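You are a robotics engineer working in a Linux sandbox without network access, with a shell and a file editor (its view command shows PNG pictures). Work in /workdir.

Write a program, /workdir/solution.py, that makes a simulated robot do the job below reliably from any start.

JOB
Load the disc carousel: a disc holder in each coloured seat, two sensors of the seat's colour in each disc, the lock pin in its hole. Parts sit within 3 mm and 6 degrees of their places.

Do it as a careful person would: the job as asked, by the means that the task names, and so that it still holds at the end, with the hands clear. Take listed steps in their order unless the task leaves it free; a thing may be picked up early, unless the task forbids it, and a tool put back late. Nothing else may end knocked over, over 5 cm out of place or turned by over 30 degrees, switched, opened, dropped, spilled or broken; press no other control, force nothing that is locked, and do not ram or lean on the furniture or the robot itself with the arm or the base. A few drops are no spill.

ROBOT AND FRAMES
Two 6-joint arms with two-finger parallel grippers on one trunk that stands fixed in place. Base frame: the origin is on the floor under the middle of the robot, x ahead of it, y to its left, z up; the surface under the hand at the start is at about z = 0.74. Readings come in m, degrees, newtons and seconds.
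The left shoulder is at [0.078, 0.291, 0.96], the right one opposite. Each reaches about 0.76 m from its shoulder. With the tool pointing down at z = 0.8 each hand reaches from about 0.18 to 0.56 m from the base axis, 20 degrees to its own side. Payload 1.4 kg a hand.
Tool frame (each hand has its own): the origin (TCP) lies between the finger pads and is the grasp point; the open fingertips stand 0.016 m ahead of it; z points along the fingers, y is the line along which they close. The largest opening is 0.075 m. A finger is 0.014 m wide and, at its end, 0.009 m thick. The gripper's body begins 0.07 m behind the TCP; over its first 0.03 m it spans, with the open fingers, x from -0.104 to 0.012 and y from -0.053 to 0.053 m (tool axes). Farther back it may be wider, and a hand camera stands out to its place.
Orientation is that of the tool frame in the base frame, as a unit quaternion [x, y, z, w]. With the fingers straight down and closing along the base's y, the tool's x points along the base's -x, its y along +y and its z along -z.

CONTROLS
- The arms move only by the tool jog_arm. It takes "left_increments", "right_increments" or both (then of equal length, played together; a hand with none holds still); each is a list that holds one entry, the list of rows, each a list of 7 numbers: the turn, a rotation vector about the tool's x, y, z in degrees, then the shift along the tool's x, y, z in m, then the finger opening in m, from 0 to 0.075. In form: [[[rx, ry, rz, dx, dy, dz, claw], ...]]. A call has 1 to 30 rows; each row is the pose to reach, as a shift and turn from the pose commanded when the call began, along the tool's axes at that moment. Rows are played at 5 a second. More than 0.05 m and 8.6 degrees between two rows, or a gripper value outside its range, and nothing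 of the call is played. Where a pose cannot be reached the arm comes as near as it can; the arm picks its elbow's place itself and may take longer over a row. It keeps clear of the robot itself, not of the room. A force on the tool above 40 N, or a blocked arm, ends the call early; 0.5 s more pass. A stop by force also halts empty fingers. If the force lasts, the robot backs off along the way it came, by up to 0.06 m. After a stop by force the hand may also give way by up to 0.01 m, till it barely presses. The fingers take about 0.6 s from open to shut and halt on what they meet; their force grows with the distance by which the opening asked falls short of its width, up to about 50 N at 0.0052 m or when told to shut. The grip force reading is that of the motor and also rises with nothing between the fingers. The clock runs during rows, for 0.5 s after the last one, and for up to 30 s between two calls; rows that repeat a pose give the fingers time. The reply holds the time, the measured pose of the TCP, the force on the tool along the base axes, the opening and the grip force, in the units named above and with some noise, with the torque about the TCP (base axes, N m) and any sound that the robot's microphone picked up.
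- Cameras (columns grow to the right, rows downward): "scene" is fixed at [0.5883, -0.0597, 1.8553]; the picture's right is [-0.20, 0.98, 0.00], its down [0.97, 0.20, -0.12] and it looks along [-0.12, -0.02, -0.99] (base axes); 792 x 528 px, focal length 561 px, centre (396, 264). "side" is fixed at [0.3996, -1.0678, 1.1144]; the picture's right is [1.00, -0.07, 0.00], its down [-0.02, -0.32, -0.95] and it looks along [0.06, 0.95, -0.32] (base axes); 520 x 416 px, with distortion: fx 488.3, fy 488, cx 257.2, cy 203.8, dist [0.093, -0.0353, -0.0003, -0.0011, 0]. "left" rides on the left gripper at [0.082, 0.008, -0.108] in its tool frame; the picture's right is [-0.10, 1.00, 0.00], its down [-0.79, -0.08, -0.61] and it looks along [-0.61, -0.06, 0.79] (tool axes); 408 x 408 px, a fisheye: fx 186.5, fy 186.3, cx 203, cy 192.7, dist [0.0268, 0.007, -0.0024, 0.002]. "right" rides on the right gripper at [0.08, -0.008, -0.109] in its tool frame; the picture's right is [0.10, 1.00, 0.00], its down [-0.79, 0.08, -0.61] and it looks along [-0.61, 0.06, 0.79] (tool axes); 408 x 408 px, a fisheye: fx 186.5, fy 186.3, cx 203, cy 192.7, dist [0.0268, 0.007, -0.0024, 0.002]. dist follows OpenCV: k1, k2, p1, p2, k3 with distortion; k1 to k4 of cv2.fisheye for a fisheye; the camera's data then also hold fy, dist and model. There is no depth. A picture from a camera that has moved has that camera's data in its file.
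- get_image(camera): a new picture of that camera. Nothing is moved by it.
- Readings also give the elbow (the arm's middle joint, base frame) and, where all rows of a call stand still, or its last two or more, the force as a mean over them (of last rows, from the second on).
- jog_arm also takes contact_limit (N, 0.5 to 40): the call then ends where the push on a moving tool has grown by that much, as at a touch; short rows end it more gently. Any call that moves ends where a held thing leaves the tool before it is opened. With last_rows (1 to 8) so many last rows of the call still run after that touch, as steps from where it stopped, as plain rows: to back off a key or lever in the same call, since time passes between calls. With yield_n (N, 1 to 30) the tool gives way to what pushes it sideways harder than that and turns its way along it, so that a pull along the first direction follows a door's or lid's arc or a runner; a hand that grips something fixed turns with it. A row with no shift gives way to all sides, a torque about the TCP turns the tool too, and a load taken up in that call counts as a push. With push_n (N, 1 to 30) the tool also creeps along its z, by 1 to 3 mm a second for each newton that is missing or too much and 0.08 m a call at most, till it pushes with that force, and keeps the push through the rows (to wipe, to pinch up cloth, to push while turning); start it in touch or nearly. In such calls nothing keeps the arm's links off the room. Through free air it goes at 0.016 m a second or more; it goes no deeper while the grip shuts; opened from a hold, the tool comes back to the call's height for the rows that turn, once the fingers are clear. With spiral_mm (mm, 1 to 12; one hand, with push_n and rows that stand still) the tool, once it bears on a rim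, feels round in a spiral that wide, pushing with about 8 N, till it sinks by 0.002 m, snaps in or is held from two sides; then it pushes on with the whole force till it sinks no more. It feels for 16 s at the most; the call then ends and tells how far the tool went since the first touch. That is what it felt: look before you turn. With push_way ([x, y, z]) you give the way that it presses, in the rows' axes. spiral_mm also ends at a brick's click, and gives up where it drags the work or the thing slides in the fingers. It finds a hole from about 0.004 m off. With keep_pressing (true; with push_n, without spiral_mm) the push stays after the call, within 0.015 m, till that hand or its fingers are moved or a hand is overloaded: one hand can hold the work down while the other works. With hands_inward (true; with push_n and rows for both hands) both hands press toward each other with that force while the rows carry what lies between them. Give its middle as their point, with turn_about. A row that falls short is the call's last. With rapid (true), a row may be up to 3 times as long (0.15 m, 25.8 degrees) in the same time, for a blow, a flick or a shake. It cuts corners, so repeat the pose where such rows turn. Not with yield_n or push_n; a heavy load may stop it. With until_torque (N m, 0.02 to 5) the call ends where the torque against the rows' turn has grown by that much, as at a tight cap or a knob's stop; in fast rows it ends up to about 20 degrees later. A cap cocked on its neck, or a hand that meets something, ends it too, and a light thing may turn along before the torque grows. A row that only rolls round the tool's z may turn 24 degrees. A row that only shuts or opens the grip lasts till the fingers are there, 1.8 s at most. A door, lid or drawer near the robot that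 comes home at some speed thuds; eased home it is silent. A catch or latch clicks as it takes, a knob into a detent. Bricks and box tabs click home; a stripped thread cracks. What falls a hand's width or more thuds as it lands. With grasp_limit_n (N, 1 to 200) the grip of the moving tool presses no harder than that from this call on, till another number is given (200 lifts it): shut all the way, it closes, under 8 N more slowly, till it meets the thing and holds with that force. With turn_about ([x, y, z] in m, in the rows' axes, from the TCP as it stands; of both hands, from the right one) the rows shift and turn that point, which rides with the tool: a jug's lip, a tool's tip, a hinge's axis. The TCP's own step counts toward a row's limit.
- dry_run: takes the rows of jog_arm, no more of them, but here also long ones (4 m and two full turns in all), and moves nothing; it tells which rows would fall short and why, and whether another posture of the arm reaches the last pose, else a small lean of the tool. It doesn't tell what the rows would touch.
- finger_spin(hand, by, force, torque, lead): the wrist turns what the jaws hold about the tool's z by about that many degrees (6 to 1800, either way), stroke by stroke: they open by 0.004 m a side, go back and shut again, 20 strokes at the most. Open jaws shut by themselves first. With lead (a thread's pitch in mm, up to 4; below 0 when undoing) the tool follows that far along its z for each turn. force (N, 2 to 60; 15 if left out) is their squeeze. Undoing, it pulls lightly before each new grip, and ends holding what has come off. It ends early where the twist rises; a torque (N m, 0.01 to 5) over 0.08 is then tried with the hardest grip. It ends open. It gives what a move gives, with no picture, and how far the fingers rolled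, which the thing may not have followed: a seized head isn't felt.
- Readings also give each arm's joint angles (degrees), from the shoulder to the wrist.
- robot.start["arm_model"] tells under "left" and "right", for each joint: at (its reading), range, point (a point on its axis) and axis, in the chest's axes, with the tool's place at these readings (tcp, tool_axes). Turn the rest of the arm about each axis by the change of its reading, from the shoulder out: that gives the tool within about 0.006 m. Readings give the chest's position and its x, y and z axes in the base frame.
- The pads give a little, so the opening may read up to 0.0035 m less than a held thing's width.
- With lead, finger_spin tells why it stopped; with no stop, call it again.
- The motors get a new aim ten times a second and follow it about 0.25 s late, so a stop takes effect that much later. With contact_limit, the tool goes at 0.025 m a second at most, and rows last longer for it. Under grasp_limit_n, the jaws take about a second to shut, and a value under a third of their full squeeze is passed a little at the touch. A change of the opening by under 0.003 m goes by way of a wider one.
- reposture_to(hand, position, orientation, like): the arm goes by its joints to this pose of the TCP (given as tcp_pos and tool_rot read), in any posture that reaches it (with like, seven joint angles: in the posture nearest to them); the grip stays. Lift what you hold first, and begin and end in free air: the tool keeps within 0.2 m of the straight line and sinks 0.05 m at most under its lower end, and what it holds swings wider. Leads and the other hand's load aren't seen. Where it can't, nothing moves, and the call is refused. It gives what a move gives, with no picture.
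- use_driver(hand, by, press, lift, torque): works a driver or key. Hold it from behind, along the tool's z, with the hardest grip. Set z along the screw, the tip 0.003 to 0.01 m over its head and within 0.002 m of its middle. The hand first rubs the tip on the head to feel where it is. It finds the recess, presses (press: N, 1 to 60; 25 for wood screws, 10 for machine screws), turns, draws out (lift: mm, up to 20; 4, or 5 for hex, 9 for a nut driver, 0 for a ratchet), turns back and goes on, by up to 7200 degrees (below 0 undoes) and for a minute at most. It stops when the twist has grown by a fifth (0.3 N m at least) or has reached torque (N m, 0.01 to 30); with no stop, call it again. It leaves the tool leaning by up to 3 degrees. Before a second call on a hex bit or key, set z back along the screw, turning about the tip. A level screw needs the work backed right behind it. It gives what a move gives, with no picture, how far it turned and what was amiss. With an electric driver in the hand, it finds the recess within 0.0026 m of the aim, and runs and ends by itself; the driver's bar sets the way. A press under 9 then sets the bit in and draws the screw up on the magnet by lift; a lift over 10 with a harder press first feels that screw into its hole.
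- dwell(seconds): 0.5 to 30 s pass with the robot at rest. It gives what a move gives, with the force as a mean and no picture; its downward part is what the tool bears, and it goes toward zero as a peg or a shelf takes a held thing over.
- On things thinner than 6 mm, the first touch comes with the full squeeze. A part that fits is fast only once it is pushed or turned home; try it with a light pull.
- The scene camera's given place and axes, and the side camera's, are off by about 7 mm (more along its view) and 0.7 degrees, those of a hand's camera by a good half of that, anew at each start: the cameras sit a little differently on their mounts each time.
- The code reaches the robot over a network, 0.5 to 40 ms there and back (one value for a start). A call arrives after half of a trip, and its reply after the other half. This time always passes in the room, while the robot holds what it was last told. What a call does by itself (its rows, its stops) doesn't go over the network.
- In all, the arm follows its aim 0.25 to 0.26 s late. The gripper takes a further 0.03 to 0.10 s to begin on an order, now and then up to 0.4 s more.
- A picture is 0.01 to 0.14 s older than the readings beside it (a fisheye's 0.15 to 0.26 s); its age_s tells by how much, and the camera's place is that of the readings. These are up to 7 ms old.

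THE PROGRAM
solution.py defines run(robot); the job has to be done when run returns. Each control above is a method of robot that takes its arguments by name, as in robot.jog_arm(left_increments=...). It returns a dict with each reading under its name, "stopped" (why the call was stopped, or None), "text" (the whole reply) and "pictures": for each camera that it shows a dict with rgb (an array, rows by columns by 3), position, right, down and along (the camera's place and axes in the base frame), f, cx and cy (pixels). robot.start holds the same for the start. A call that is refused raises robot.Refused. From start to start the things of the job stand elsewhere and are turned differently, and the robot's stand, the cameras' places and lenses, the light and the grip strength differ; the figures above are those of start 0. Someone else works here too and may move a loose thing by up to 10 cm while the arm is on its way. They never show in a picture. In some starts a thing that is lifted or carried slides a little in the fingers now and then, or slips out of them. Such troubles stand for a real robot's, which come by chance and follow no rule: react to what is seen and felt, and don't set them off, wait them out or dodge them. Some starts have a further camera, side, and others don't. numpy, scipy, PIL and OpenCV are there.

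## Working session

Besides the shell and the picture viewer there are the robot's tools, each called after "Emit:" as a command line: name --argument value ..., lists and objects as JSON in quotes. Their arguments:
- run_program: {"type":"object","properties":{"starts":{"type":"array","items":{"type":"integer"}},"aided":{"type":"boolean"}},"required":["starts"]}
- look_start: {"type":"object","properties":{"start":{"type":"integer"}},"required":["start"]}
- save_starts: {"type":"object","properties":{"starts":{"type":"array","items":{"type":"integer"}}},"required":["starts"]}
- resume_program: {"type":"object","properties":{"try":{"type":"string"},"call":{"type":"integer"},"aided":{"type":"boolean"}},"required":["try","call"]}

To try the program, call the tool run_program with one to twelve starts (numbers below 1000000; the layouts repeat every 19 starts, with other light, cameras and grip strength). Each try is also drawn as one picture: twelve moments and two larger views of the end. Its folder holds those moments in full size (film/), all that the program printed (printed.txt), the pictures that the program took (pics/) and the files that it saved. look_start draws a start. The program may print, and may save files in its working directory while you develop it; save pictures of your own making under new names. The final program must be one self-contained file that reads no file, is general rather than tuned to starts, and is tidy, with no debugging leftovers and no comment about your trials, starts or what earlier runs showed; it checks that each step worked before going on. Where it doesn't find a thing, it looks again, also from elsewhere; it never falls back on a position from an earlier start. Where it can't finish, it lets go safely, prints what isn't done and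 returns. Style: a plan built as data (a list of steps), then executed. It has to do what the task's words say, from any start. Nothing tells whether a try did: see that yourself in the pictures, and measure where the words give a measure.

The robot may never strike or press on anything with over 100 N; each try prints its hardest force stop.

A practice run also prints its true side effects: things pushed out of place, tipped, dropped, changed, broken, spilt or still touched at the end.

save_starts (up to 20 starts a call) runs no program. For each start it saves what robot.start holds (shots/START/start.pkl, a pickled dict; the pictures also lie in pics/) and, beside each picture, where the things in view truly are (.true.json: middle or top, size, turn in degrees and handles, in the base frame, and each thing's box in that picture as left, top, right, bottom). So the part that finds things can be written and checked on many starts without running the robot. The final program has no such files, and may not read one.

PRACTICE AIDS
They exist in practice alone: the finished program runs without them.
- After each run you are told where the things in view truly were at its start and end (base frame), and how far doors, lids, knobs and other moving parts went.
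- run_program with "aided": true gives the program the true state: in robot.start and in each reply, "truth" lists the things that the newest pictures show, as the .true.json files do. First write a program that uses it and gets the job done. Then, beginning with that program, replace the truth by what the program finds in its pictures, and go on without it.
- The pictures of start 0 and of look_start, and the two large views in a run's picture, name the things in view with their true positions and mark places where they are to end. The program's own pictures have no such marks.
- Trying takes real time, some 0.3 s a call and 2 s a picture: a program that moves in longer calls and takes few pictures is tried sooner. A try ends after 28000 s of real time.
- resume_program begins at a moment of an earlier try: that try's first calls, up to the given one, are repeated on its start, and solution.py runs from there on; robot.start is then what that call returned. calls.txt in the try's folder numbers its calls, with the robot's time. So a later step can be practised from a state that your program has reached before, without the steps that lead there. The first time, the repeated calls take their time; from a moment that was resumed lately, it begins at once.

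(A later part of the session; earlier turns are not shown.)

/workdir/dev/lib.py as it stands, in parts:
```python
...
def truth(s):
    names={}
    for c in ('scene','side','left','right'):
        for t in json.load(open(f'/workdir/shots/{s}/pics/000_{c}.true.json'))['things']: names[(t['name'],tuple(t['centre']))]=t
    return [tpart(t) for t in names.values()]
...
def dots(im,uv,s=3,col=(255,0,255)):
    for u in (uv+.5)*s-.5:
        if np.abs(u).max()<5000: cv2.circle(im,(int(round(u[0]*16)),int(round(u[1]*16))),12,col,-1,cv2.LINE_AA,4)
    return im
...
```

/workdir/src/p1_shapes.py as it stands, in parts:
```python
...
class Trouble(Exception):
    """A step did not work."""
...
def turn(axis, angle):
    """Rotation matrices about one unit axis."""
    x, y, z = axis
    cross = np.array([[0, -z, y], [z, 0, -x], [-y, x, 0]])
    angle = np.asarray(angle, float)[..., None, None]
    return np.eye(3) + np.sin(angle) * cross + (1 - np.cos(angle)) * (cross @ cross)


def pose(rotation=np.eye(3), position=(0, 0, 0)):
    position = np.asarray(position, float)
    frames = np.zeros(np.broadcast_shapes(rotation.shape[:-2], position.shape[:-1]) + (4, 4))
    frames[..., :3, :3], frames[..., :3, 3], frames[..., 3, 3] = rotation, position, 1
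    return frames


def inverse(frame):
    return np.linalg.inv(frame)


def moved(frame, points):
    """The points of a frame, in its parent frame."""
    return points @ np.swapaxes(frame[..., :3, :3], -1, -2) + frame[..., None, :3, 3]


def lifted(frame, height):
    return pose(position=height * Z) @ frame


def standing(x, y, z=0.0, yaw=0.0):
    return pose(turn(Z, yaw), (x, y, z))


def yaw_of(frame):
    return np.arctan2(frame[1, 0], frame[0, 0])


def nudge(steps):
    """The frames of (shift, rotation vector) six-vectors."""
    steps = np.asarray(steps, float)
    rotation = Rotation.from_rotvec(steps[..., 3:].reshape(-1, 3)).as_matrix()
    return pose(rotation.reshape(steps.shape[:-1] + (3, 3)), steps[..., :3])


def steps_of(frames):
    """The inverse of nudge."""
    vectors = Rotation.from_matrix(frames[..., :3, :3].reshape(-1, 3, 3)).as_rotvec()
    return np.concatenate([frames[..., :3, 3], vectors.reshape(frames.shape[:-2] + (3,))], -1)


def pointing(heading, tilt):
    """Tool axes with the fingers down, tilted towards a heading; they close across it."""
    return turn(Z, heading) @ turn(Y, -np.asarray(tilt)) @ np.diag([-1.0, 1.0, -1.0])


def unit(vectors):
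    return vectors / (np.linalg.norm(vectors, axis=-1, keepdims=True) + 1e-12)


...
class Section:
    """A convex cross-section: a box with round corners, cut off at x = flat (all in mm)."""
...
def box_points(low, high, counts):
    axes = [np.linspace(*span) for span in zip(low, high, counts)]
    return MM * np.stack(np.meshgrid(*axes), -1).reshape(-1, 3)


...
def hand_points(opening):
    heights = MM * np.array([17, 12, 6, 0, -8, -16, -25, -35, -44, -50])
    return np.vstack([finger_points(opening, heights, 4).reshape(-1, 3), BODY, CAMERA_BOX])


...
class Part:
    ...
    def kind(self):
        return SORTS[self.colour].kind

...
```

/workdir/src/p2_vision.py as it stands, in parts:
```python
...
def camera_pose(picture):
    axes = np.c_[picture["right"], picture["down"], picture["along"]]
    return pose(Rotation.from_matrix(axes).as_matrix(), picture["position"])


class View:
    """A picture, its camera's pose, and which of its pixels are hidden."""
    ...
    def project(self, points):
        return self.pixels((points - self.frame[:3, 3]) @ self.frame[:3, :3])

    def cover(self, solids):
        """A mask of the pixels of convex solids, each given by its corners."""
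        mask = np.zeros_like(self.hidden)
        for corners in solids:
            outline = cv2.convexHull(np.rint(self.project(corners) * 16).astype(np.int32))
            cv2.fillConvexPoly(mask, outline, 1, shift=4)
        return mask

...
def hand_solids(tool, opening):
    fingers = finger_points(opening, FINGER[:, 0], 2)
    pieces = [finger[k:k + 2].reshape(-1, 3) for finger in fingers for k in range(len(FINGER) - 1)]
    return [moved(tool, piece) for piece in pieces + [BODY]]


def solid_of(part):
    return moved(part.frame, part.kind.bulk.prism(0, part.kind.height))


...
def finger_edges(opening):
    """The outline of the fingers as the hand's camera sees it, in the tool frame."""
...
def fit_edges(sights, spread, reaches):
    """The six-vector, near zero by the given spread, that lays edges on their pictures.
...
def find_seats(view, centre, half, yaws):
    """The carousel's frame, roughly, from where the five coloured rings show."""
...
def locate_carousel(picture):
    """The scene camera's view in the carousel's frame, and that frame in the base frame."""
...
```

View /workdir/tmp/a.png

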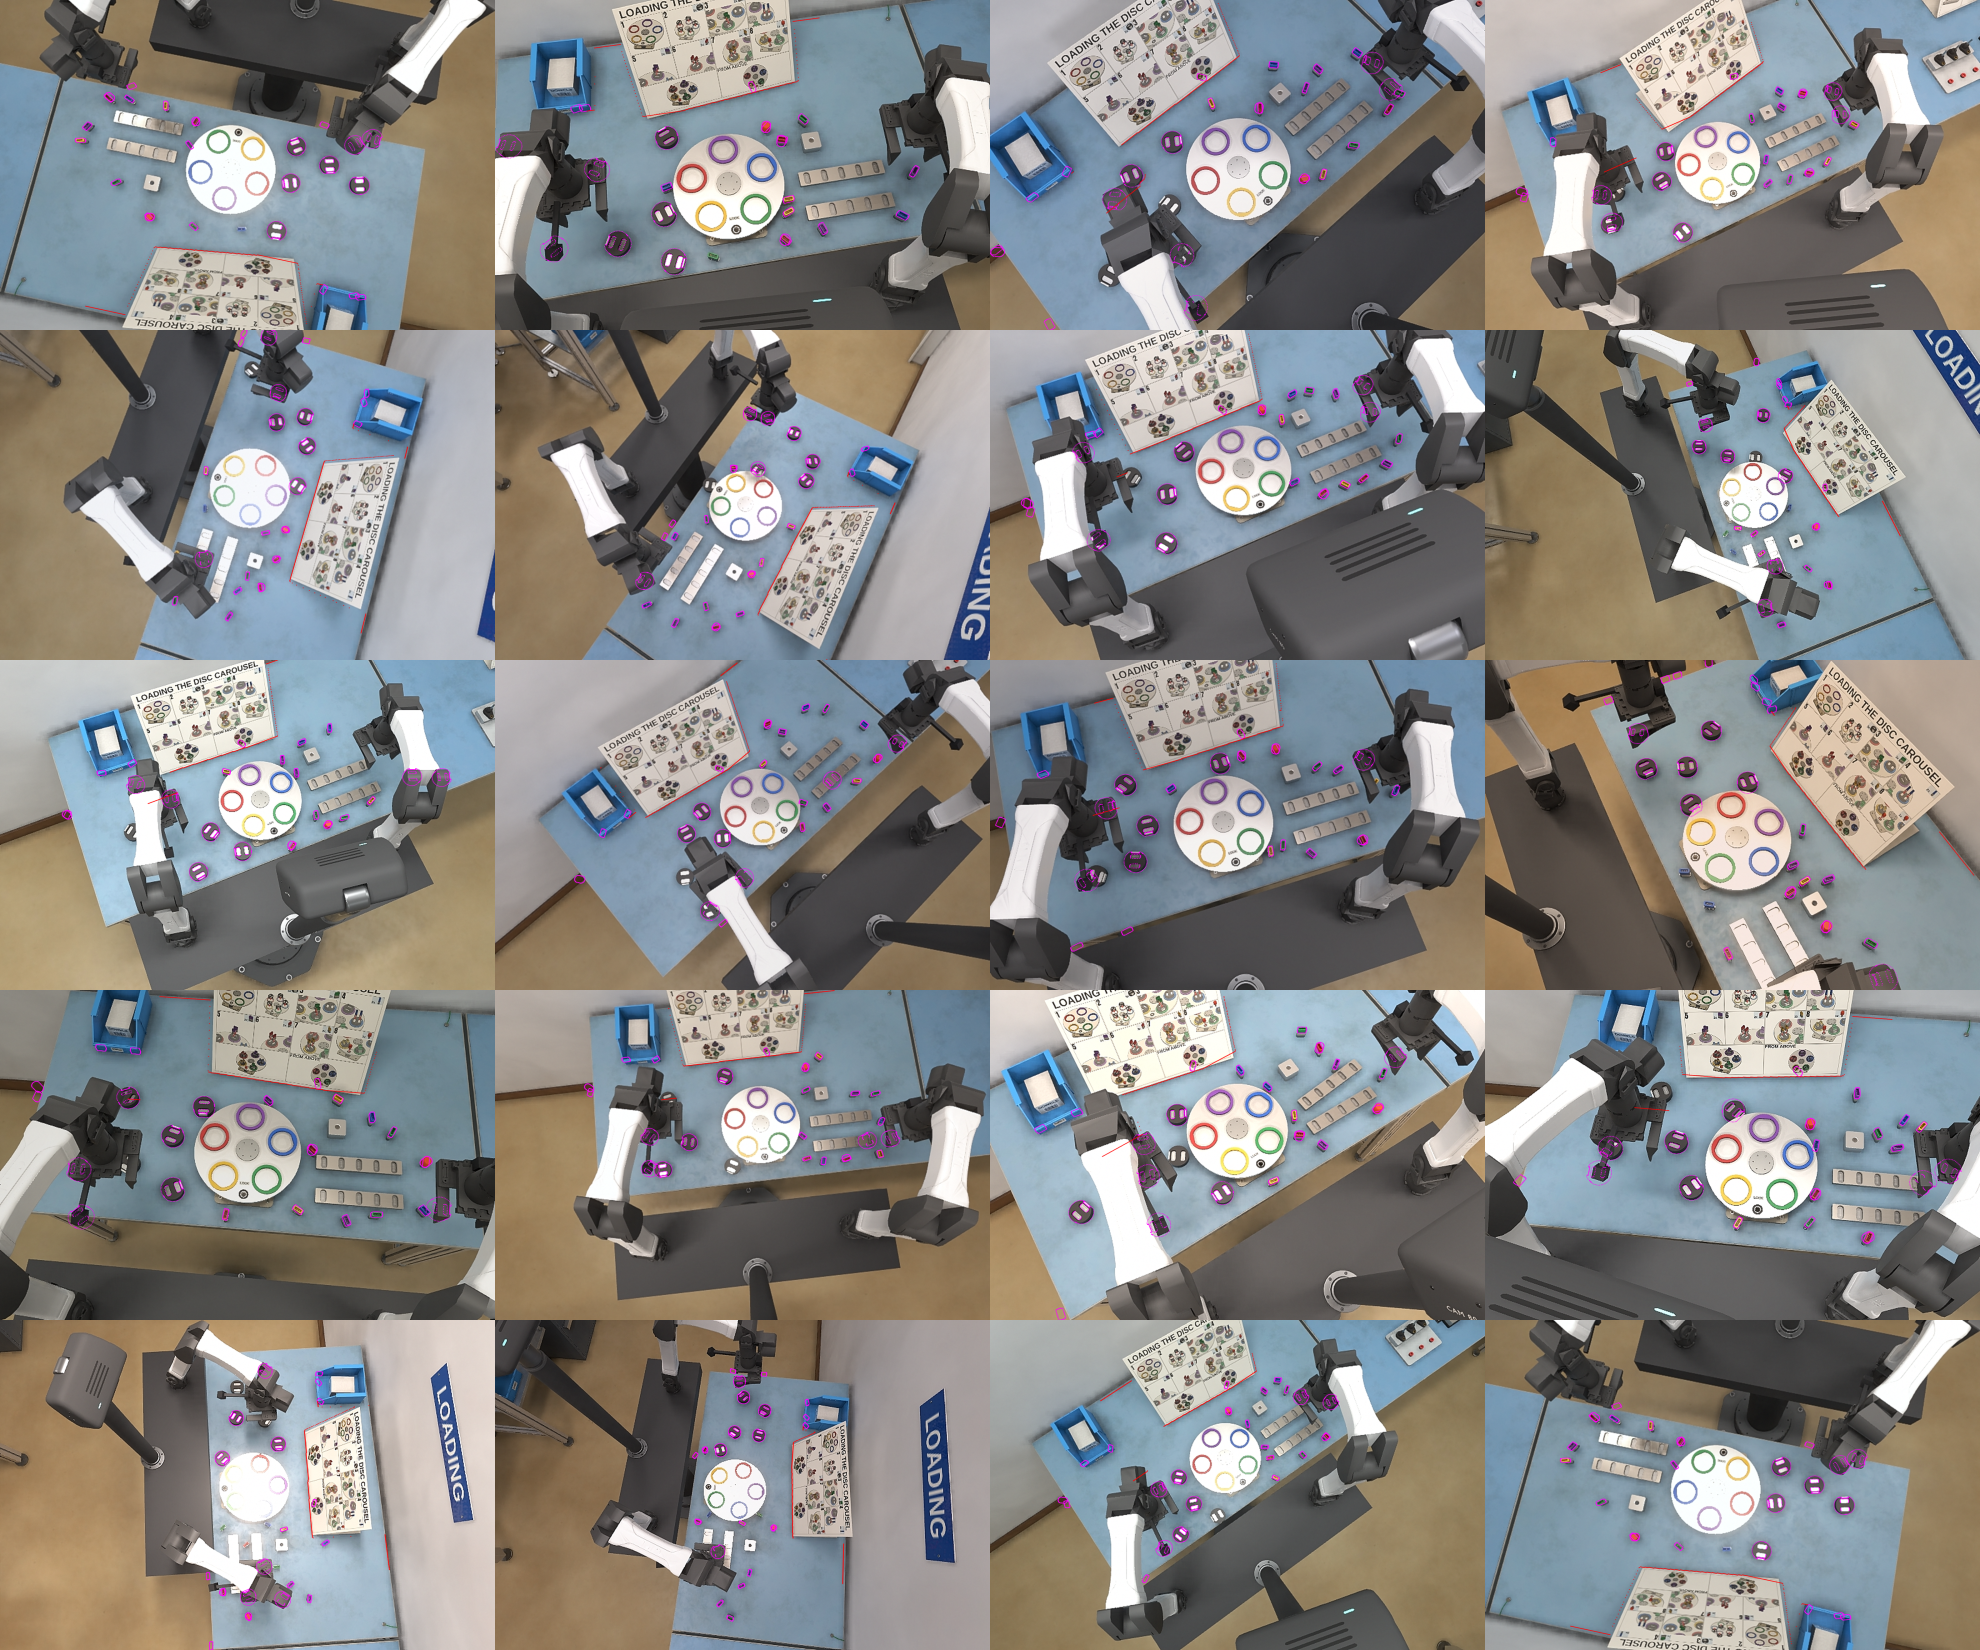

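```bash
cd /workdir/src && cat > p3_arm.py <<'E'
# ---------------------------------------------------------------- arms

class Chain:
    """One arm's six joints in the base frame, as its motors read them."""

    JOINTS = [0, 1, 3, 4, 5, 6]
    UPRIGHT = np.array([0, 0, 90, 90, 90, 0]) * DEG

    def __init__(self, start, side):
        model = start["arm_model"][side]
        chest = pose(np.array(start["chest axes"]).T, start["chest position"])
        self.limits = np.radians(model["range"])[self.JOINTS]
        self.first = self.zero = np.radians(model["at"])[self.JOINTS]
        self.points = moved(chest, np.array(model["point"])[self.JOINTS])
        self.axes = unit(np.array(model["axis"])[self.JOINTS]) @ chest[:3, :3].T
        self.tool = chest @ pose(Rotation.from_matrix(np.array(model["tool_axes"]).T).as_matrix(), model["tcp"])
        self.tool, self.points, self.axes = self.links(self.UPRIGHT)
        self.zero = self.UPRIGHT
        self.signs = np.sign(self.axes[range(6), [2, 1, 1, 1, 0, 2]])

    def links(self, joints):
        """The tool's frame, and each joint's point and axis."""
        frame, points, axes = pose(position=0 * joints[..., :3]), [], []
        for k, (point, axis) in enumerate(zip(self.points, self.axes)):
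            points.append(frame[..., :3, :3] @ point + frame[..., :3, 3])
            axes.append(frame[..., :3, :3] @ axis)
            rotation = turn(axis, joints[..., k] - self.zero[k])
            frame = frame @ pose(rotation, point - rotation @ point)
        return frame @ self.tool, np.stack(points, -2), np.stack(axes, -2)

    def forward(self, joints):
        return self.links(joints)[0]

    def solve(self, tool):
        """The joints for tool frames, and how far they stay from a limit or a straight elbow."""
        def planar(vector):
            return vector[..., 0] - 1j * vector[..., 2]

        points = self.points
        rotation = tool[..., :3, :3] @ self.tool[:3, :3].T
        wrist_at_zero = np.r_[points[5, :2], points[4, 2]]
        wrist = tool[..., :3, 3] - rotation @ (self.tool[:3, 3] - wrist_at_zero) - points[0]
        swing = np.arctan2(wrist[..., 1], wrist[..., 0])
        rest = turn(Z, -swing) @ rotation
        pitch = np.arctan2(rest[..., 0, 2], rest[..., 2, 2])
        lean = -np.arcsin(np.clip(rest[..., 1, 2], -1, 1))
        roll = np.arctan2(rest[..., 1, 0], rest[..., 1, 1])
        span = (np.hypot(wrist[..., 0], wrist[..., 1]) - 1j * wrist[..., 2] - planar(points[1] - points[0])
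                - planar(wrist_at_zero - points[3]) * np.exp(1j * pitch))
        upper, fore = planar(points[2] - points[1]), planar(points[3] - points[2])
        bend = np.arccos(np.clip((abs(span) ** 2 - abs(upper) ** 2 - abs(fore) ** 2) / (2 * abs(upper * fore)), -1, 1))
        elbow = bend - np.angle(fore / upper)
        shoulder = np.angle(span / (upper + fore * np.exp(1j * elbow)))
        joints = self.UPRIGHT + self.signs * np.stack([swing, shoulder, elbow, pitch - shoulder - elbow, lean, roll], -1)
        room = np.minimum(joints - self.limits[:, 0], self.limits[:, 1] - joints).min(-1)
        return joints, np.minimum(room, (bend - 12 * DEG) / 2)

    def weight(self, joints):
        """The torque of the arm's own weight on each joint, roughly."""
        tool, points, axes = self.links(joints)
        centres = [(points[..., k, :] + points[..., k + 1, :]) / 2 for k in (1, 2, 3)]
        centres += [points[..., 5, :], tool[..., :3, :3] @ (-0.044, 0, -0.09) + tool[..., :3, 3]]
        torques = np.zeros(joints.shape)
        for link, (centre, mass) in enumerate(zip(centres, (1.2, 1.0, 0.45, 0.4, 0.6)), 1):
            levers = np.cross(centre[..., None, :] - points, -9.81 * mass * Z)
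            torques += (axes * levers).sum(-1) * (np.arange(6) <= link)
        return torques


class Calibration:
    """Where an arm's camera truly is for given readings, learnt from views of the seats."""

    # Six numbers each: base, joint offsets, sag per N m, play by weight, play by motion, camera.
    MEAN = np.array([[0, 0, 0, 0, 0, 0], [0, 0, 0, 0, 0, 0], [0, 0.05, 0.07, 0.4, 0.65, 0],
                     [0, 0, 0, 0.15, 0.05, 0], [0.14, 0.07, 0.03, 0.03, 0.08, 0.04], [0, 0, 0, 0, 0, 0]]) * DEG
    SPREAD = np.array([[25 * MM, 25 * MM, 8 * MM, 0.3 * DEG, 0.3 * DEG, 2.5 * DEG],
                       np.array([0, 2, 2, 2, 2, 2]) * DEG, np.array([0, 0.05, 0.08, 0.25, 0.4, 0]) * DEG,
                       np.array([0, 0, 0, 0.15, 0.1, 0]) * DEG, np.full(6, 0.05 * DEG),
                       [5 * MM, 5 * MM, 5 * MM, 0.8 * DEG, 0.8 * DEG, 0.8 * DEG]])
    SCATTER = np.array([0.35 * MM] * 3 + [0.07 * DEG] * 3)

    def __init__(self, chain, mount, carousel):
        self.chain, self.mount, self.carousel = chain, mount, carousel
        self.state, self.covariance, self.views = np.zeros(36), np.eye(36), []

    def terms(self, state):
        return np.moveaxis(self.MEAN + self.SPREAD * state.reshape(state.shape[:-1] + (6, 6)), -2, 0)

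    @property
    def play(self):
        return np.maximum(self.terms(self.state)[4], 0.01 * DEG)

    def ends(self, terms):
        """The base frame in the carousel's, and the camera's frame in the tool's."""
        shoulder = pose(position=self.chain.points[0])
        return inverse(self.carousel) @ shoulder @ nudge(terms[0]) @ inverse(shoulder), self.mount @ nudge(terms[5])

    def droop(self, joints, terms):
        weight = self.chain.weight(joints)
        return terms[1] + terms[2] * weight + terms[3] * np.tanh(weight / 0.1)

    def camera(self, joints, slack, state=None):
        terms = self.terms(self.state if state is None else state)
        base, eye = self.ends(terms)
        return base @ self.chain.forward(joints + self.droop(joints, terms) - terms[4] * slack) @ eye

    def joints(self, cameras):
        """The readings for camera frames, with the play in the middle, and their margins."""
        terms = self.terms(self.state)
        base, eye = self.ends(terms)
        true = self.chain.solve(inverse(base) @ cameras @ inverse(eye))[0]
        joints = true - self.droop(true - terms[1], terms)
        room = np.minimum(joints - self.chain.limits[:, 0], self.chain.limits[:, 1] - joints).min(-1)
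        return joints, np.minimum(room, (np.minimum(true[..., 2], joints[..., 2]) - 12 * DEG) / 2)

    def misses(self, joints, slack, cameras):
        """How far the model is from camera frames, and the slopes of that."""
        states = self.state + np.vstack([np.zeros(36), 1e-4 * np.eye(36)])
        misses = steps_of(inverse(cameras) @ self.camera(joints, slack, states[:, None]))
        return misses[0], np.moveaxis(misses[1:] - misses[0], 0, -1) / 1e-4

    def spread(self, joints, slack):
        """The square root of the camera frame's covariance."""
        slopes = self.misses(joints[None], slack[None], self.camera(joints, slack)[None])[1][0]
        return np.linalg.cholesky(slopes @ self.covariance @ slopes.T + np.diag((1.5 * self.SCATTER) ** 2))

    def learn(self, joints, slack, camera, information):
        noise = np.linalg.inv(information + np.eye(6)) + np.diag(self.SCATTER ** 2)
        self.views.append((joints, slack, camera, np.linalg.inv(np.linalg.cholesky(noise))))
        joints, slack, cameras, whiten = map(np.array, zip(*self.views))
        for _ in range(3):
            misses, slopes = self.misses(joints, slack, cameras)
            misses, slopes = (whiten @ misses[..., None])[..., 0], whiten @ slopes
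            trust = np.ones(len(misses))
            if len(misses) > 6:
                trust = (1 + (misses ** 2).sum(1) / 25) ** -0.5
            misses, slopes = (misses * trust[:, None]).ravel(), (slopes * trust[:, None, None]).reshape(-1, 36)
            self.covariance = np.linalg.inv(slopes.T @ slopes + np.eye(36))
            self.state = self.state - self.covariance @ (slopes.T @ misses + self.state)


class Arm:
    """One arm with its gripper and camera. Its tool frames are true ones, in the carousel's frame."""

    # A joint trails its command by up to FRICTION; on turning back that changes by STICK per step.
    FRICTION = np.array([0.27, 0.75, 0.6, 0.4, 0.38, 0.42]) * DEG
    STICK = np.array([1.2, 4.0, 3.0, 2.5, 2.0, 3.0])

    def __init__(self, robot, side, carousel):
        self.robot, self.side = robot, side
        self.outward = 1 if side == "left" else -1
        self.chain = Chain(robot.start, side)
        self.joints = self.command = self.chain.first
        self.slack = np.zeros(6)
        self.opening = self.width = robot.start[side + "_width"]
        self.mount = inverse(self.chain.forward(self.joints)) @ camera_pose(robot.start["pictures"][side])
        self.model = Calibration(self.chain, self.mount, carousel)
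        self.trim = np.eye(4)
        self.parked = False

    @property
    def tool(self):
        return self.trim @ self.model.camera(self.joints, self.slack) @ inverse(self.mount)

    @property
    def shoulder(self):
        return moved(inverse(self.model.carousel), self.chain.points[:1])[0]

    def reach(self, tools):
        """The joints for tool frames, and their margins."""
        return self.model.joints(inverse(self.trim) @ tools @ self.mount)

    def solids(self):
        """The whole arm, generously, as convex solids."""
        tool, points, _ = self.chain.links(self.joints)
        cube = box_points((-65,) * 3, (65,) * 3, (2, 2, 2))
        links = [np.vstack([points[a] + cube, points[b] + cube]) for a, b in ((0, 2), (2, 3), (3, 5))]
        hand = moved(tool, box_points((-130, -80, -150), (130, 80, 40), (2, 2, 2)))
        return [moved(inverse(self.model.carousel), solid) for solid in links + [hand]]

    def note(self, joints):
        self.slack = np.clip(self.slack + (joints - self.joints) / self.model.play, -1, 1)
        self.joints = joints

    def read(self, reply):
        """Take the joints from a reply: its angles, refined by its finer reading of the tool."""
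        joints = np.radians(reply[self.side + "_joint angles"])[Chain.JOINTS]
        told = pose(Rotation.from_quat(reply[self.side + "_tool_rot"]).as_matrix(), reply[self.side + "_tcp_pos"])
        misses = steps_of(inverse(told) @ self.chain.forward(joints + np.vstack([np.zeros(6), 1e-6 * np.eye(6)])))
        misses = misses / np.array([0.06 * MM] * 3 + [0.05 * DEG] * 3)
        slopes = (misses[1:] - misses[0]) / 1e-6
        self.note(joints - np.linalg.solve(slopes @ slopes.T + np.eye(6) / (0.04 * DEG) ** 2, slopes @ misses[0]))
        self.width = reply[self.side + "_width"]

    def send(self, commands, **options):
        """Play joint commands, a row each, with more rows between those that lie far apart."""
        rows = []
        for start, end in zip([self.command, *commands], commands):
            for count in range(1, 200):
                frames = self.chain.forward(np.linspace(start, end, count + 1))
                steps = steps_of(inverse(frames[:-1]) @ frames[1:])
                if max(np.linalg.norm(steps[:, :3], axis=1).max() / 0.045,
                       np.linalg.norm(steps[:, 3:], axis=1).max() / (8.2 * DEG)) < 1:
                    break
            rows.extend(np.linspace(start, end, count + 1)[1:])
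        for first in range(0, len(rows), 30):
            batch = np.array(rows[first:first + 30])
            steps = steps_of(inverse(self.chain.forward(self.command)) @ self.chain.forward(batch))
            table = np.c_[steps[:, 3:] / DEG, steps[:, :3], np.full(len(batch), self.opening)]
            reply = self.robot.jog_arm(**{self.side + "_increments": [table.tolist()]}, **options)
            self.command = batch[-1]
            self.read(reply)
            if reply["stopped"]:
                self.command = self.joints
                raise Trouble(f"the {self.side} arm was stopped: {reply['stopped']}")
        return reply

    def follow(self, path, hold=0, learnt=False):
        """Move along joint waypoints, leading each joint by its play and its friction."""
        play, lag = self.model.play, self.command - self.joints
        limit = np.maximum(self.FRICTION, np.abs(lag)) if learnt else self.FRICTION
        joints, slack, commands = self.joints, self.slack, []
        for goal in path:
            travel = goal - (joints - play * slack)
            slack = np.clip(slack + np.sign(travel) * np.maximum(np.abs(travel) / (0.02 * DEG) - 1, 0), -1, 1)
            step = goal + play * slack - joints
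            lag = np.clip(lag + self.STICK * step, np.where(step < 0, -limit, np.minimum(lag, -limit)),
                          np.where(step > 0, limit, np.maximum(lag, limit)))
            joints = joints + step
            commands.append(joints + lag)
        return self.send(commands + commands[-1:] * hold)

    def line(self, goal, step=10 * MM, hold=0, start=None):
        """Move the tool straight to a frame, by about one step a row."""
        start = self.tool if start is None else start
        change = steps_of(inverse(start) @ goal)
        count = max(1, round(np.linalg.norm(change[:3]) / step))
        path, margins = self.reach(start @ nudge(np.arange(1, count + 1)[:, None] / count * change))
        if margins.min() < -3 * DEG:
            raise Trouble(f"the {self.side} arm can't reach")
        return self.follow(path, hold)

    def miss(self, goal, point=PAD):
        """How far a point of the tool is from where it is at a frame."""
        return (moved(self.tool, point[None]) - moved(goal, point[None]))[0]

    def settle(self, goal, tolerance, point=PAD, rounds=8):
        """Correct the tool until a point of it is within a tolerance of its goal."""
        for _ in range(rounds):
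            askew = np.linalg.norm(steps_of(inverse(goal) @ self.tool)[3:])
            if np.linalg.norm(self.miss(goal, point) * (1, 1, 0.5)) < tolerance and askew < tolerance / 0.04:
                return True
            self.follow([self.reach(goal)[0]], learnt=True)
        return False

    def grip(self, opening, **options):
        self.opening = float(np.clip(opening, 0, WIDEST))
        return self.send([self.command], **options)

    def look(self, standing_on_plate=(), held=None):
        """Take a picture, and fit the camera's frame to the seats that show in it."""
        picture = self.robot.get_image(camera=self.side)["pictures"][self.side]
        self.note(self.chain.solve(camera_pose(picture) @ inverse(self.model.mount))[0])
        view = View(picture, self.model.camera(self.joints, self.slack))
        spread = self.model.spread(self.joints, self.slack)
        tool = view.frame @ inverse(self.mount)
        view.hidden = cv2.dilate(view.cover(hand_solids(tool, self.width)), np.ones((3, 3)))
        hidden = view.hidden | view.cover([solid_of(part) for part in standing_on_plate])
        if held is not None:
            hidden |= view.cover([solid_of(Part(held.colour, tool @ held.frame))])
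        guess, reaches = view.frame, (4, 3, 2, 1.5)
        if len(self.model.views) < 4:
            view.frame = guess = inverse(find_seats(view, (0, 0), (0.2, 0.2), [0.0])) @ guess
            reaches = (10, 8, 6) + reaches
        sight = (view, hidden, lambda steps: inverse(guess @ nudge(steps)), seat_edges)
        fit = fit_edges([sight], spread, reaches)
        view.located = fit.matched > 60 and fit.share > 0.5
        if view.located:
            view.frame = guess @ nudge(fit.steps)
            self.model.learn(self.joints, self.slack, view.frame, fit.information)
        else:
            view.frame = self.model.camera(self.joints, self.slack)
        self.trim = view.frame @ inverse(self.model.camera(self.joints, self.slack))
        view.width, view.fit = self.width, fit
        return view

    def find_fingers(self, views):
        """Fit the camera's place on the hand to the fingers' outline."""
        sights = [(view, np.zeros_like(view.hidden), lambda steps: inverse(self.model.mount @ nudge(steps)),
                   lambda eye, view=view: finger_edges(view.width)) for view in views]
        fit = fit_edges(sights, np.array([5 * MM] * 3 + [0.3 * DEG] * 3), (14, 10, 7, 5, 3, 2, 1.5))
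        if fit.share < 0.5:
            raise Trouble(f"the {self.side} camera doesn't show the fingers")
        self.mount = self.model.mount @ nudge(fit.steps)
        return fit


E
cat > p4_plan.py <<'E'
# ---------------------------------------------------------------- choosing grasps and ways

HEADINGS = np.arange(24) * 15 * DEG
TILTS = np.array([-30, -20, -10, 0, 10, 20, 30, 38]) * DEG
HOVER = 35 * MM
CRUISE = 0.165

# The tool's frame in the part's, the part's width there, and how little the grasp is liked.
Grasp = namedtuple("Grasp", "frame width cost")
# One carry: who takes the part, how, and to which frame.
Leg = namedtuple("Leg", "arm grasp goal cost")


def grasps_of(kind):
    grasps = []
    for heading in HEADINGS:
        across = abs(np.sin(heading))
        centre, width, cost = kind.grip_height * Z, 2 * kind.head.half[0], 0.0
        if kind is DISC_KIND and across > 0.999:
            centre, width = centre - (DISC.half[0] - DISC.flat) / 2 * X, DISC.half[0] + DISC.flat
        elif kind is SENSOR_KIND and across < 0.001:
            width, cost = 2 * kind.head.half[1], 0.5
        elif across < 0.999 and (kind is SENSOR_KIND or kind is DISC_KIND and across > 0.72):
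            continue
        for tilt in TILTS:
            axes = pointing(heading, tilt)
            awkward = (tilt / (30 * DEG)) ** 2 * (1 if tilt > 0 else 2)
            grasps.append(Grasp(pose(axes, centre - axes @ PAD), width, cost + awkward))
    return grasps


def twins(kind, frame):
    """The frames in which a part looks the same as in the given one."""
    yaws = {DISC_KIND: HEADINGS[:1], SENSOR_KIND: HEADINGS[::12], PIN_KIND: HEADINGS}[kind]
    return frame @ pose(turn(Z, yaws))


class Room:
    """What the hands have to keep clear of, besides the parts."""

    def __init__(self, carousel, backdrop):
        self.backdrop = backdrop
        self.fixed = STATION + [Obstacle(Section(150, 380), inverse(carousel) @ standing(0.01, 0, TABLE_HEIGHT), 0.135)]

    def clearance(self, points, parts):
        """The least distance of each set of points from anything."""
        x, y, z = np.moveaxis(points, -1, 0)
        card = 0.87 * (np.interp(y, *self.backdrop, left=9, right=9) - x + np.minimum(z, 0.3) / 1.8)
        least = np.minimum(z + 6 * MM, card).min(-1)
        low, high = points.min(-2), points.max(-2)
        for section, frame, top in self.fixed + [part.obstacle for part in parts]:
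            beyond = np.maximum(low - frame[:3, 3], frame[:3, 3] - high)[:, :2].max(1)
            near = (beyond < np.linalg.norm(section.half) + 0.02) & (low[:, 2] < top + 0.02)
            if near.any():
                aside, above = section.gap(moved(inverse(frame), points[near])), z[near] - top
                gaps = np.where((aside > 0) & (above > 0), np.hypot(aside, above), np.maximum(aside, above))
                least[near] = np.minimum(least[near], gaps.min(-1))
        return least

    def costs(self, arm, frames, grasps, spare, parts):
        """For each frame of a part and each grasp: the cost of the arm being there."""
        tools = frames[:, None] @ np.array([grasp.frame for grasp in grasps])
        margins = np.minimum(arm.reach(tools)[1], arm.reach(lifted(tools, HOVER))[1])
        widths = np.array([grasp.width for grasp in grasps])
        costs = np.full(margins.shape, np.inf)
        for width in set(widths):
            chosen = (margins > 2 * DEG) & (widths == width)
            if chosen.any():
                gaps = self.clearance(moved(tools[chosen], hand_points(min(width + spare, WIDEST))), parts)
                cramped = 2 * np.maximum(1 - gaps / (12 * MM), 0) ** 2
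                strained = 2 * np.maximum(1 - margins[chosen] / (12 * DEG), 0) ** 2
                costs[chosen] = np.where(gaps > 1.5 * MM, cramped + strained, np.inf)
        return costs

    def spots(self, arms, part, others):
        """Free places on the table where a part may be set down on its way."""
        grid = box_points((-165, -300, 0), (240, 300, 0), (28, 41, 1))
        room = self.clearance(grid[:, None] + 8 * MM * Z, others + [Part("black", standing(9, 9))])
        gaps = np.min([o.section.gap(moved(inverse(o.frame), grid))
                       for o in self.fixed + [other.obstacle for other in others]]
                      + [np.interp(grid[:, 1], *self.backdrop) - grid[:, 0]], 0) - part.kind.bulk.half.max()
        stretch = np.max([np.linalg.norm((grid - arm.shoulder)[:, :2], axis=1) for arm in arms], 0)
        merit = np.where(gaps > 10 * MM, np.minimum(gaps, 45 * MM) * 3 - np.maximum(stretch, 0.42), -np.inf)
        spots = []
        while len(spots) < 8 and np.isfinite(merit.max()):
            spots.append(grid[merit.argmax()])
            merit[np.linalg.norm(grid - spots[-1], axis=1) < 40 * MM] = -np.inf
        return spots

    def route(self, arms, part, goal, parts):
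        """The cheapest legs that take a part to its goal: one, or two by way of the table."""
        others = [other for other in parts if other is not part]
        grasps, goals = grasps_of(part.kind), twins(part.kind, goal)
        dislike = np.array([grasp.cost for grasp in grasps])
        takes = np.array([self.costs(arm, part.frame[None], grasps, TAKE_SPARE, others)[0] for arm in arms]) + dislike
        puts = np.array([self.costs(arm, goals, grasps, PUT_SPARE, others) for arm in arms])
        direct = takes[:, None] + puts
        a, g, k = np.unravel_index(direct.argmin(), direct.shape)
        routes = [[Leg(arms[a], grasps[k], goals[g], direct[a, g, k])]]
        if direct.min() > DETOUR and np.isfinite(takes.min()) and np.isfinite(puts.min()):
            yaws = {DISC_KIND: HEADINGS, SENSOR_KIND: HEADINGS[:12], PIN_KIND: HEADINGS[:1]}[part.kind]
            useful = [arm for arm, take, put in zip(arms, takes, puts) if min(take.min(), put.min()) < np.inf]
            for spot in self.spots(useful, part, others):
                frames = pose(turn(Z, HEADINGS), spot)
                there = np.array([self.costs(arm, frames, grasps, TAKE_SPARE, others) for arm in arms])
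                first = takes[:, None] + there
                second = (puts.min(1) + dislike)[:, None] + there
                y = (first.min((0, 2)) + second.min((0, 2))).argmin()
                a, k = np.unravel_index(first[:, y].argmin(), takes.shape)
                b, m = np.unravel_index(second[:, y].argmin(), takes.shape)
                routes.append([Leg(arms[a], grasps[k], frames[y], first[a, y, k] + DETOUR),
                               Leg(arms[b], grasps[m], goals[puts[b, :, m].argmin()], second[b, y, m])])
        return min(routes, key=cost_of)


def cost_of(route):
    return sum(leg.cost for leg in route)


TAKE_SPARE, PUT_SPARE, DETOUR = 14 * MM, 7 * MM, 2.0


E
cd /workdir; cat > dev/t2.py <<'E'
from lib import *
import types
CC=pickle.load(open('tmp/car2.pkl','rb'))
for s in map(int,sys.argv[1:]):
    st=pickle.load(open(f'shots/{s}/start.pkl','rb'));t=time.time()
    C,(by,bx)=CC[s];C=standing(np.round((C[0,3]-0.03)/0.05)*0.05+0.03,np.round((C[1,3]-0.03)/0.05)*0.05+0.03,0.74)
    bx=np.where(bx<0.155,0.5,bx)
    robot=types.SimpleNamespace(start=st)
    arms=[Arm(robot,sd,C) for sd in ('left','right')]
    room=Room(C,(by,bx))
    P=truth(s)
    for p in P:
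        p.frame=inverse(C)@p.frame@standing(0,0,0,-90*DEG if p.colour=='black' else 90*DEG)
        if p.colour=='black': p.frame=p.frame@standing(0.002,0)
    steps=[('black',SEATS[c],c) for c in SEATS]+[(c,SEATS[c]@SLOTS[k],k) for c in ('green','blue','purple','red','yellow') for k in SLOTS]+[('orange',LOCK,'')]
    print('==',s,C[:2,3])
    for col,goal,nm in steps:
        R=[(room.route(arms,p,goal,P),p) for p in P if p.colour==col and not p.place]
        r,p=min(R,key=lambda x:cost_of(x[0]))
        if cost_of(r)>2.5 or len(r)>1: print('  ',col,nm,(C@p.frame)[:2,3].round(2),round(cost_of(r),1),[(l.arm.side[0],int(round(np.degrees(np.arcsin(-l.grasp.frame[2,0])))),int(l.grasp.width*1000),l.goal[:2,3].round(2).tolist(),float(round(l.cost,1))) for l in r])
        p.frame=goal;p.place=1
    print('  t',round(time.time()-t,1),flush=True)
E
export OMP_NUM_THREADS=1 OPENBLAS_NUM_THREADS=1; timeout 550 python3 dev/t2.py 0 1 2
```

```text
== 0 [ 0.48 -0.12]
   black blue [0.64 0.06] 4.5 [('l', 38, 58, [-0.16, 0.15], 3.6), ('r', 0, 58, [0.03, -0.09], 0.9)]
   green outer [ 0.67 -0.19] inf [('l', -30, 25, [-0.08, -0.06], inf)]
   blue outer [ 0.65 -0.05] inf [('l', -30, 25, [0.03, -0.1], inf)]
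   purple outer [ 0.43 -0.26] inf [('l', -30, 25, [0.1, 0.0], inf)]
   orange  [ 0.67 -0.33] 4.8 [('r', 30, 22, [-0.16, 0.14], 3.6), ('r', 0, 22, [-0.12, 0.0], 1.3)]
  t 44.0
== 1 [ 0.38 -0.02]
   blue outer [0.4  0.13] 3.2 [('l', 38, 11, [0.03, -0.1], 3.2)]
  t 10.7
== 2 [ 0.43 -0.02]
   black green [0.61 0.21] 3.1 [('l', -10, 58, [-0.16, 0.15], 2.3), ('r', 0, 54, [-0.07, -0.05], 0.9)]
   black blue [0.61 0.07] 4.4 [('l', 38, 58, [0.03, -0.09], 4.4)]
   yellow outer [ 0.62 -0.08] 2.7 [('r', 38, 25, [-0.08, 0.06], 2.7)]
  t 38.5
```

```bash
cd /workdir; cat > dev/lay.py <<'E'
from lib import *
import types
CC=pickle.load(open('tmp/car2.pkl','rb'))
def layout(s):
    st=pickle.load(open(f'shots/{s}/start.pkl','rb'))
    C,(by,bx)=CC[s];C=standing(np.round((C[0,3]-0.03)/0.05)*0.05+0.03,np.round((C[1,3]-0.03)/0.05)*0.05+0.03,0.74)
    bx=np.where(bx<0.155,0.5,bx)
    robot=types.SimpleNamespace(start=st)
    arms=[Arm(robot,sd,C) for sd in ('left','right')]
    room=Room(C,(by,bx))
    P=truth(s)
    for p in P:
        p.frame=inverse(C)@p.frame@standing(0,0,0,-90*DEG if p.colour=='black' else 90*DEG)
        if p.colour=='black': p.frame=p.frame@standing(0.002,0)
    return C,arms,room,P
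E
cat > dev/t3.py <<'E'
from lay import *
import lib
lib.TILTS=np.arange(-30,61,5)*DEG
for s in range(19):
    C,arms,room,P=layout(s)
    loaded=[Part('black',SEATS[c]) for c in SEATS]
    full=loaded+[Part('red',SEATS[c]@SLOTS[k]) for c in SEATS for k in SLOTS]
    print('==',s,C[:2,3],'card',room.backdrop[1].min().round(3))
    for p in P:
        G=grasps_of(p.kind);oth=[q for q in P if q is not p];out=[]
        tl=np.array([np.degrees(np.arcsin(-g.frame[2,0])) for g in G]);dis=np.array([g.cost for g in G])
        for extra in ([],loaded,full):
            c=np.array([room.costs(a,p.frame[None],G,0.012,oth+extra)[0] for a in arms])+dis
            a,k=np.unravel_index(c.argmin(),c.shape);out.append((arms[a].side[0],int(round(tl[k])),int(G[k].width*1000),float(c.min().round(1))))
        if max(o[3] for o in out)>2.5:
            tools=p.frame@np.array([g.frame for g in G])
            ik=[[int(round(t)) for t in sorted(set(tl[(a.reach(tools)[1]>2*DEG)].round()))][::] for a in arms]
            print('  ',p.colour,(C@p.frame)[:2,3].round(3),'rel',p.frame[:2,3].round(3),'r',round(np.hypot(*p.frame[:2,3]),3),'yaw',int(yaw_of(p.frame)/DEG),'d',[float(np.linalg.norm((p.frame[:3,3]-a.shoulder)[:2]).round(3)) for a in arms],out,[(i[0],i[-1]) if i else None for i in ik])
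E
export OMP_NUM_THREADS=1 OPENBLAS_NUM_THREADS=1; timeout 550 python3 dev/t3.py
```

```text
== 0 [ 0.48 -0.12] card 0.242
   green [ 0.673 -0.194] rel [ 0.193 -0.074] r 0.207 yaw -31 d [0.787, 0.622] [('r', 45, 11, 3.1), ('r', 45, 11, 3.1), ('r', 45, 11, 3.1)] [None, (40, 60)]
   blue [ 0.652 -0.051] rel [0.172 0.069] r 0.185 yaw -168 d [0.688, 0.642] [('l', -30, 25, inf), ('l', -30, 25, inf), ('l', -30, 25, inf)] [None, (40, 60)]
   purple [ 0.431 -0.261] rel [-0.049 -0.141] r 0.149 yaw -41 d [0.673, 0.373] [('l', -30, 25, inf), ('l', -30, 25, inf), ('l', -30, 25, inf)] [(45, 60), (-30, 60)]
== 1 [ 0.38 -0.02] card 0.248
== 2 [ 0.43 -0.02] card 0.156
== 3 [ 0.38 -0.07] card 0.2
== 4 [ 0.38 -0.17] card 0.224
== 5 [ 0.43 -0.12] card 0.226
== 6 [ 0.38 -0.07] card 0.196
   blue [ 0.289 -0.189] rel [-0.091 -0.119] r 0.15 yaw -177 d [0.54, 0.254] [('l', -30, 25, inf), ('l', -30, 25, inf), ('l', -30, 25, inf)] [(-30, 60), (-30, 60)]
== 7 [ 0.38 -0.17] card 0.242
== 8 [ 0.38 -0.07] card 0.21
   yellow [ 0.519 -0.005] rel [0.139 0.065] r 0.153 yaw 144 d [0.551, 0.546] [('l', -30, 25, inf), ('l', -30, 25, inf), ('l', -30, 25, inf)] [(15, 60), (-30, 60)]
== 9 [ 0.48 -0.02] card 0.186
   green [ 0.391 -0.141] rel [-0.089 -0.121] r 0.15 yaw -69 d [0.551, 0.367] [('l', -30, 25, inf), ('l', -30, 25, inf), ('l', -30, 25, inf)] [(-30, 60), (-30, 60)]
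== 10 [ 0.38 -0.07] card 0.236
   yellow [ 0.267 -0.17 ] rel [-0.113 -0.1  ] r 0.151 yaw 81 d [0.514, 0.244] [('l', -30, 25, inf), ('l', -30, 25, inf), ('l', -30, 25, inf)] [(-30, 60), (-30, 60)]
== 11 [0.43 0.03] card 0.232
   purple [ 0.522 -0.094] rel [ 0.092 -0.124] r 0.154 yaw -95 d [0.607, 0.506] [('l', -30, 25, inf), ('l', -30, 25, inf), ('l', -30, 25, inf)] [(35, 60), (-30, 60)]
== 12 [ 0.48 -0.02] card 0.214
   purple [ 0.633 -0.064] rel [ 0.153 -0.044] r 0.159 yaw -40 d [0.679, 0.62] [('l', -30, 25, inf), ('l', -30, 25, inf), ('l', -30, 25, inf)] [(45, 60), (35, 60)]
   black [0.608 0.111] rel [0.128 0.131] r 0.183 yaw -178 d [0.58, 0.685] [('l', 30, 58, 1.3), ('l', 25, 58, 1.7), ('l', -30, 58, inf)] [(-30, 60), (50, 60)]
== 13 [ 0.43 -0.07] card 0.262
   purple [ 0.374 -0.212] rel [-0.056 -0.142] r 0.153 yaw -46 d [0.601, 0.326] [('r', 40, 11, 3.2), ('r', 40, 11, 3.2), ('r', 40, 11, 3.2)] [(30, 60), (-30, 60)]
== 14 [ 0.43 -0.02] card 0.156
== 15 [ 0.38 -0.12] card 0.256
   blue [ 0.445 -0.253] rel [ 0.065 -0.133] r 0.148 yaw -95 d [0.674, 0.388] [('l', -30, 25, inf), ('l', -30, 25, inf), ('l', -30, 25, inf)] [(55, 60), (-30, 60)]
   yellow [ 0.231 -0.077] rel [-0.149  0.043] r 0.155 yaw -116 d [0.414, 0.281] [('l', -30, 25, inf), ('l', -30, 25, inf), ('l', -30, 25, inf)] [(-25, 60), (-30, 55)]
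== 16 [ 0.33 -0.12] card 0.214
   black [0.209 0.01 ] rel [-0.121  0.13 ] r 0.177 yaw -47 d [0.327, 0.344] [('l', -30, 58, inf), ('l', -30, 58, inf), ('l', -30, 58, inf)] [(-30, 60), (-30, 60)]
== 17 [ 0.38 -0.12] card 0.25
   yellow [ 0.427 -0.26 ] rel [ 0.047 -0.14 ] r 0.148 yaw -114 d [0.67, 0.369] [('l', -30, 25, inf), ('l', -30, 25, inf), ('l', -30, 25, inf)] [(50, 60), (-30, 60)]
== 18 [ 0.38 -0.12] card 0.234
```

```bash
cd /workdir; cat > dev/t4.py <<'E'
from lay import *
ims=[]
for s in (0,4,5,11,13,17):
    st=pickle.load(open(f'shots/{s}/start.pkl','rb'))
    view,_=locate_carousel(st['pictures']['scene']);C=layout(s)[0]
    view.frame=C@view.frame
    im=big(view,2)
    for z,col in ((0.80,(255,0,0)),(0.85,(0,255,0)),(0.90,(0,255,255))):
        for x in (0.10,0.15): dots(im,view.project(np.c_[np.full(60,x),np.linspace(-0.4,0.4,60),np.full(60,z)]),2,col)
    u=view.project(np.array([0.1,0,0.85]))*2
    im=np.pad(im,((400,400),(400,400),(0,0)))
    ims.append(im[int(u[1]):int(u[1])+800,int(u[0])+70:int(u[0])+730])
sv('a.png',np.vstack([np.hstack(ims[:3]),np.hstack(ims[3:])]))
L=pickle.load(open('runs/004_start0/log.pkl','rb'))
P=[list(r['pictures'].values())[0] for n,kw,r,t in L if n=='get_image' and kw['camera'] in('side',)]
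Q=[list(r['pictures'].values())[0] for n,kw,r,t in L if n=='get_image' and kw['camera'] in('left',)]
sv('b.png',np.vstack([np.hstack([cv2.resize(p['rgb'],(660,528),interpolation=cv2.INTER_CUBIC) for p in P[:2]+P[3:]]),np.hstack([cv2.resize(p['rgb'],(660,660),interpolation=cv2.INTER_CUBIC) for p in Q[:3]])]))
for n,kw,r,t in L:
    if n=='dry_run': print(r['text'][:400])
E
python3 dev/t4.py
```

```text
right hand would fall short: row 7, 8, 9, 10, 11, 12, 13 (row 7: the arm would meet the robot's body; short by 0.014 m and 0.0 degrees; no clear posture reaches the last pose from here)
right hand would fall short: row 7, 8, 9, 10, 11, 12, 13 (row 7: the arm would meet the robot's body; short by 0.012 m and 0.0 degrees; no clear posture reaches the last pose from here)
every row is in reach
right hand would fall short: row 5, 6, 7, 8, 9, 10, 11, 12, 13 (row 5: the arm would meet the robot's body; short by 0.006 m and 0.0 degrees; no clear posture reaches the last pose from here)
right hand would fall short: row 5, 6, 7, 8, 9, 10, 11, 12, 13 (row 5: the arm would meet the robot's body; short by 0.004 m and 0.0 degrees; no clear posture reaches the last pose from here)
every row is in reach
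right hand would fall short: row 4, 5, 6, 7, 8, 9, 10, 11, 12, 13 (row 4: the arm would meet the robot's body; short by 0.018 m and 0.0 degrees; no clear posture reaches the last pose from here)
right hand would fall short: row 4, 5, 6, 7, 8, 9, 10, 11, 12, 13 (row 4: the arm would meet the robot's body; short by 0.01 m and 0.0 degrees; no clear posture reaches the last pose from here)
every row is in reach
```

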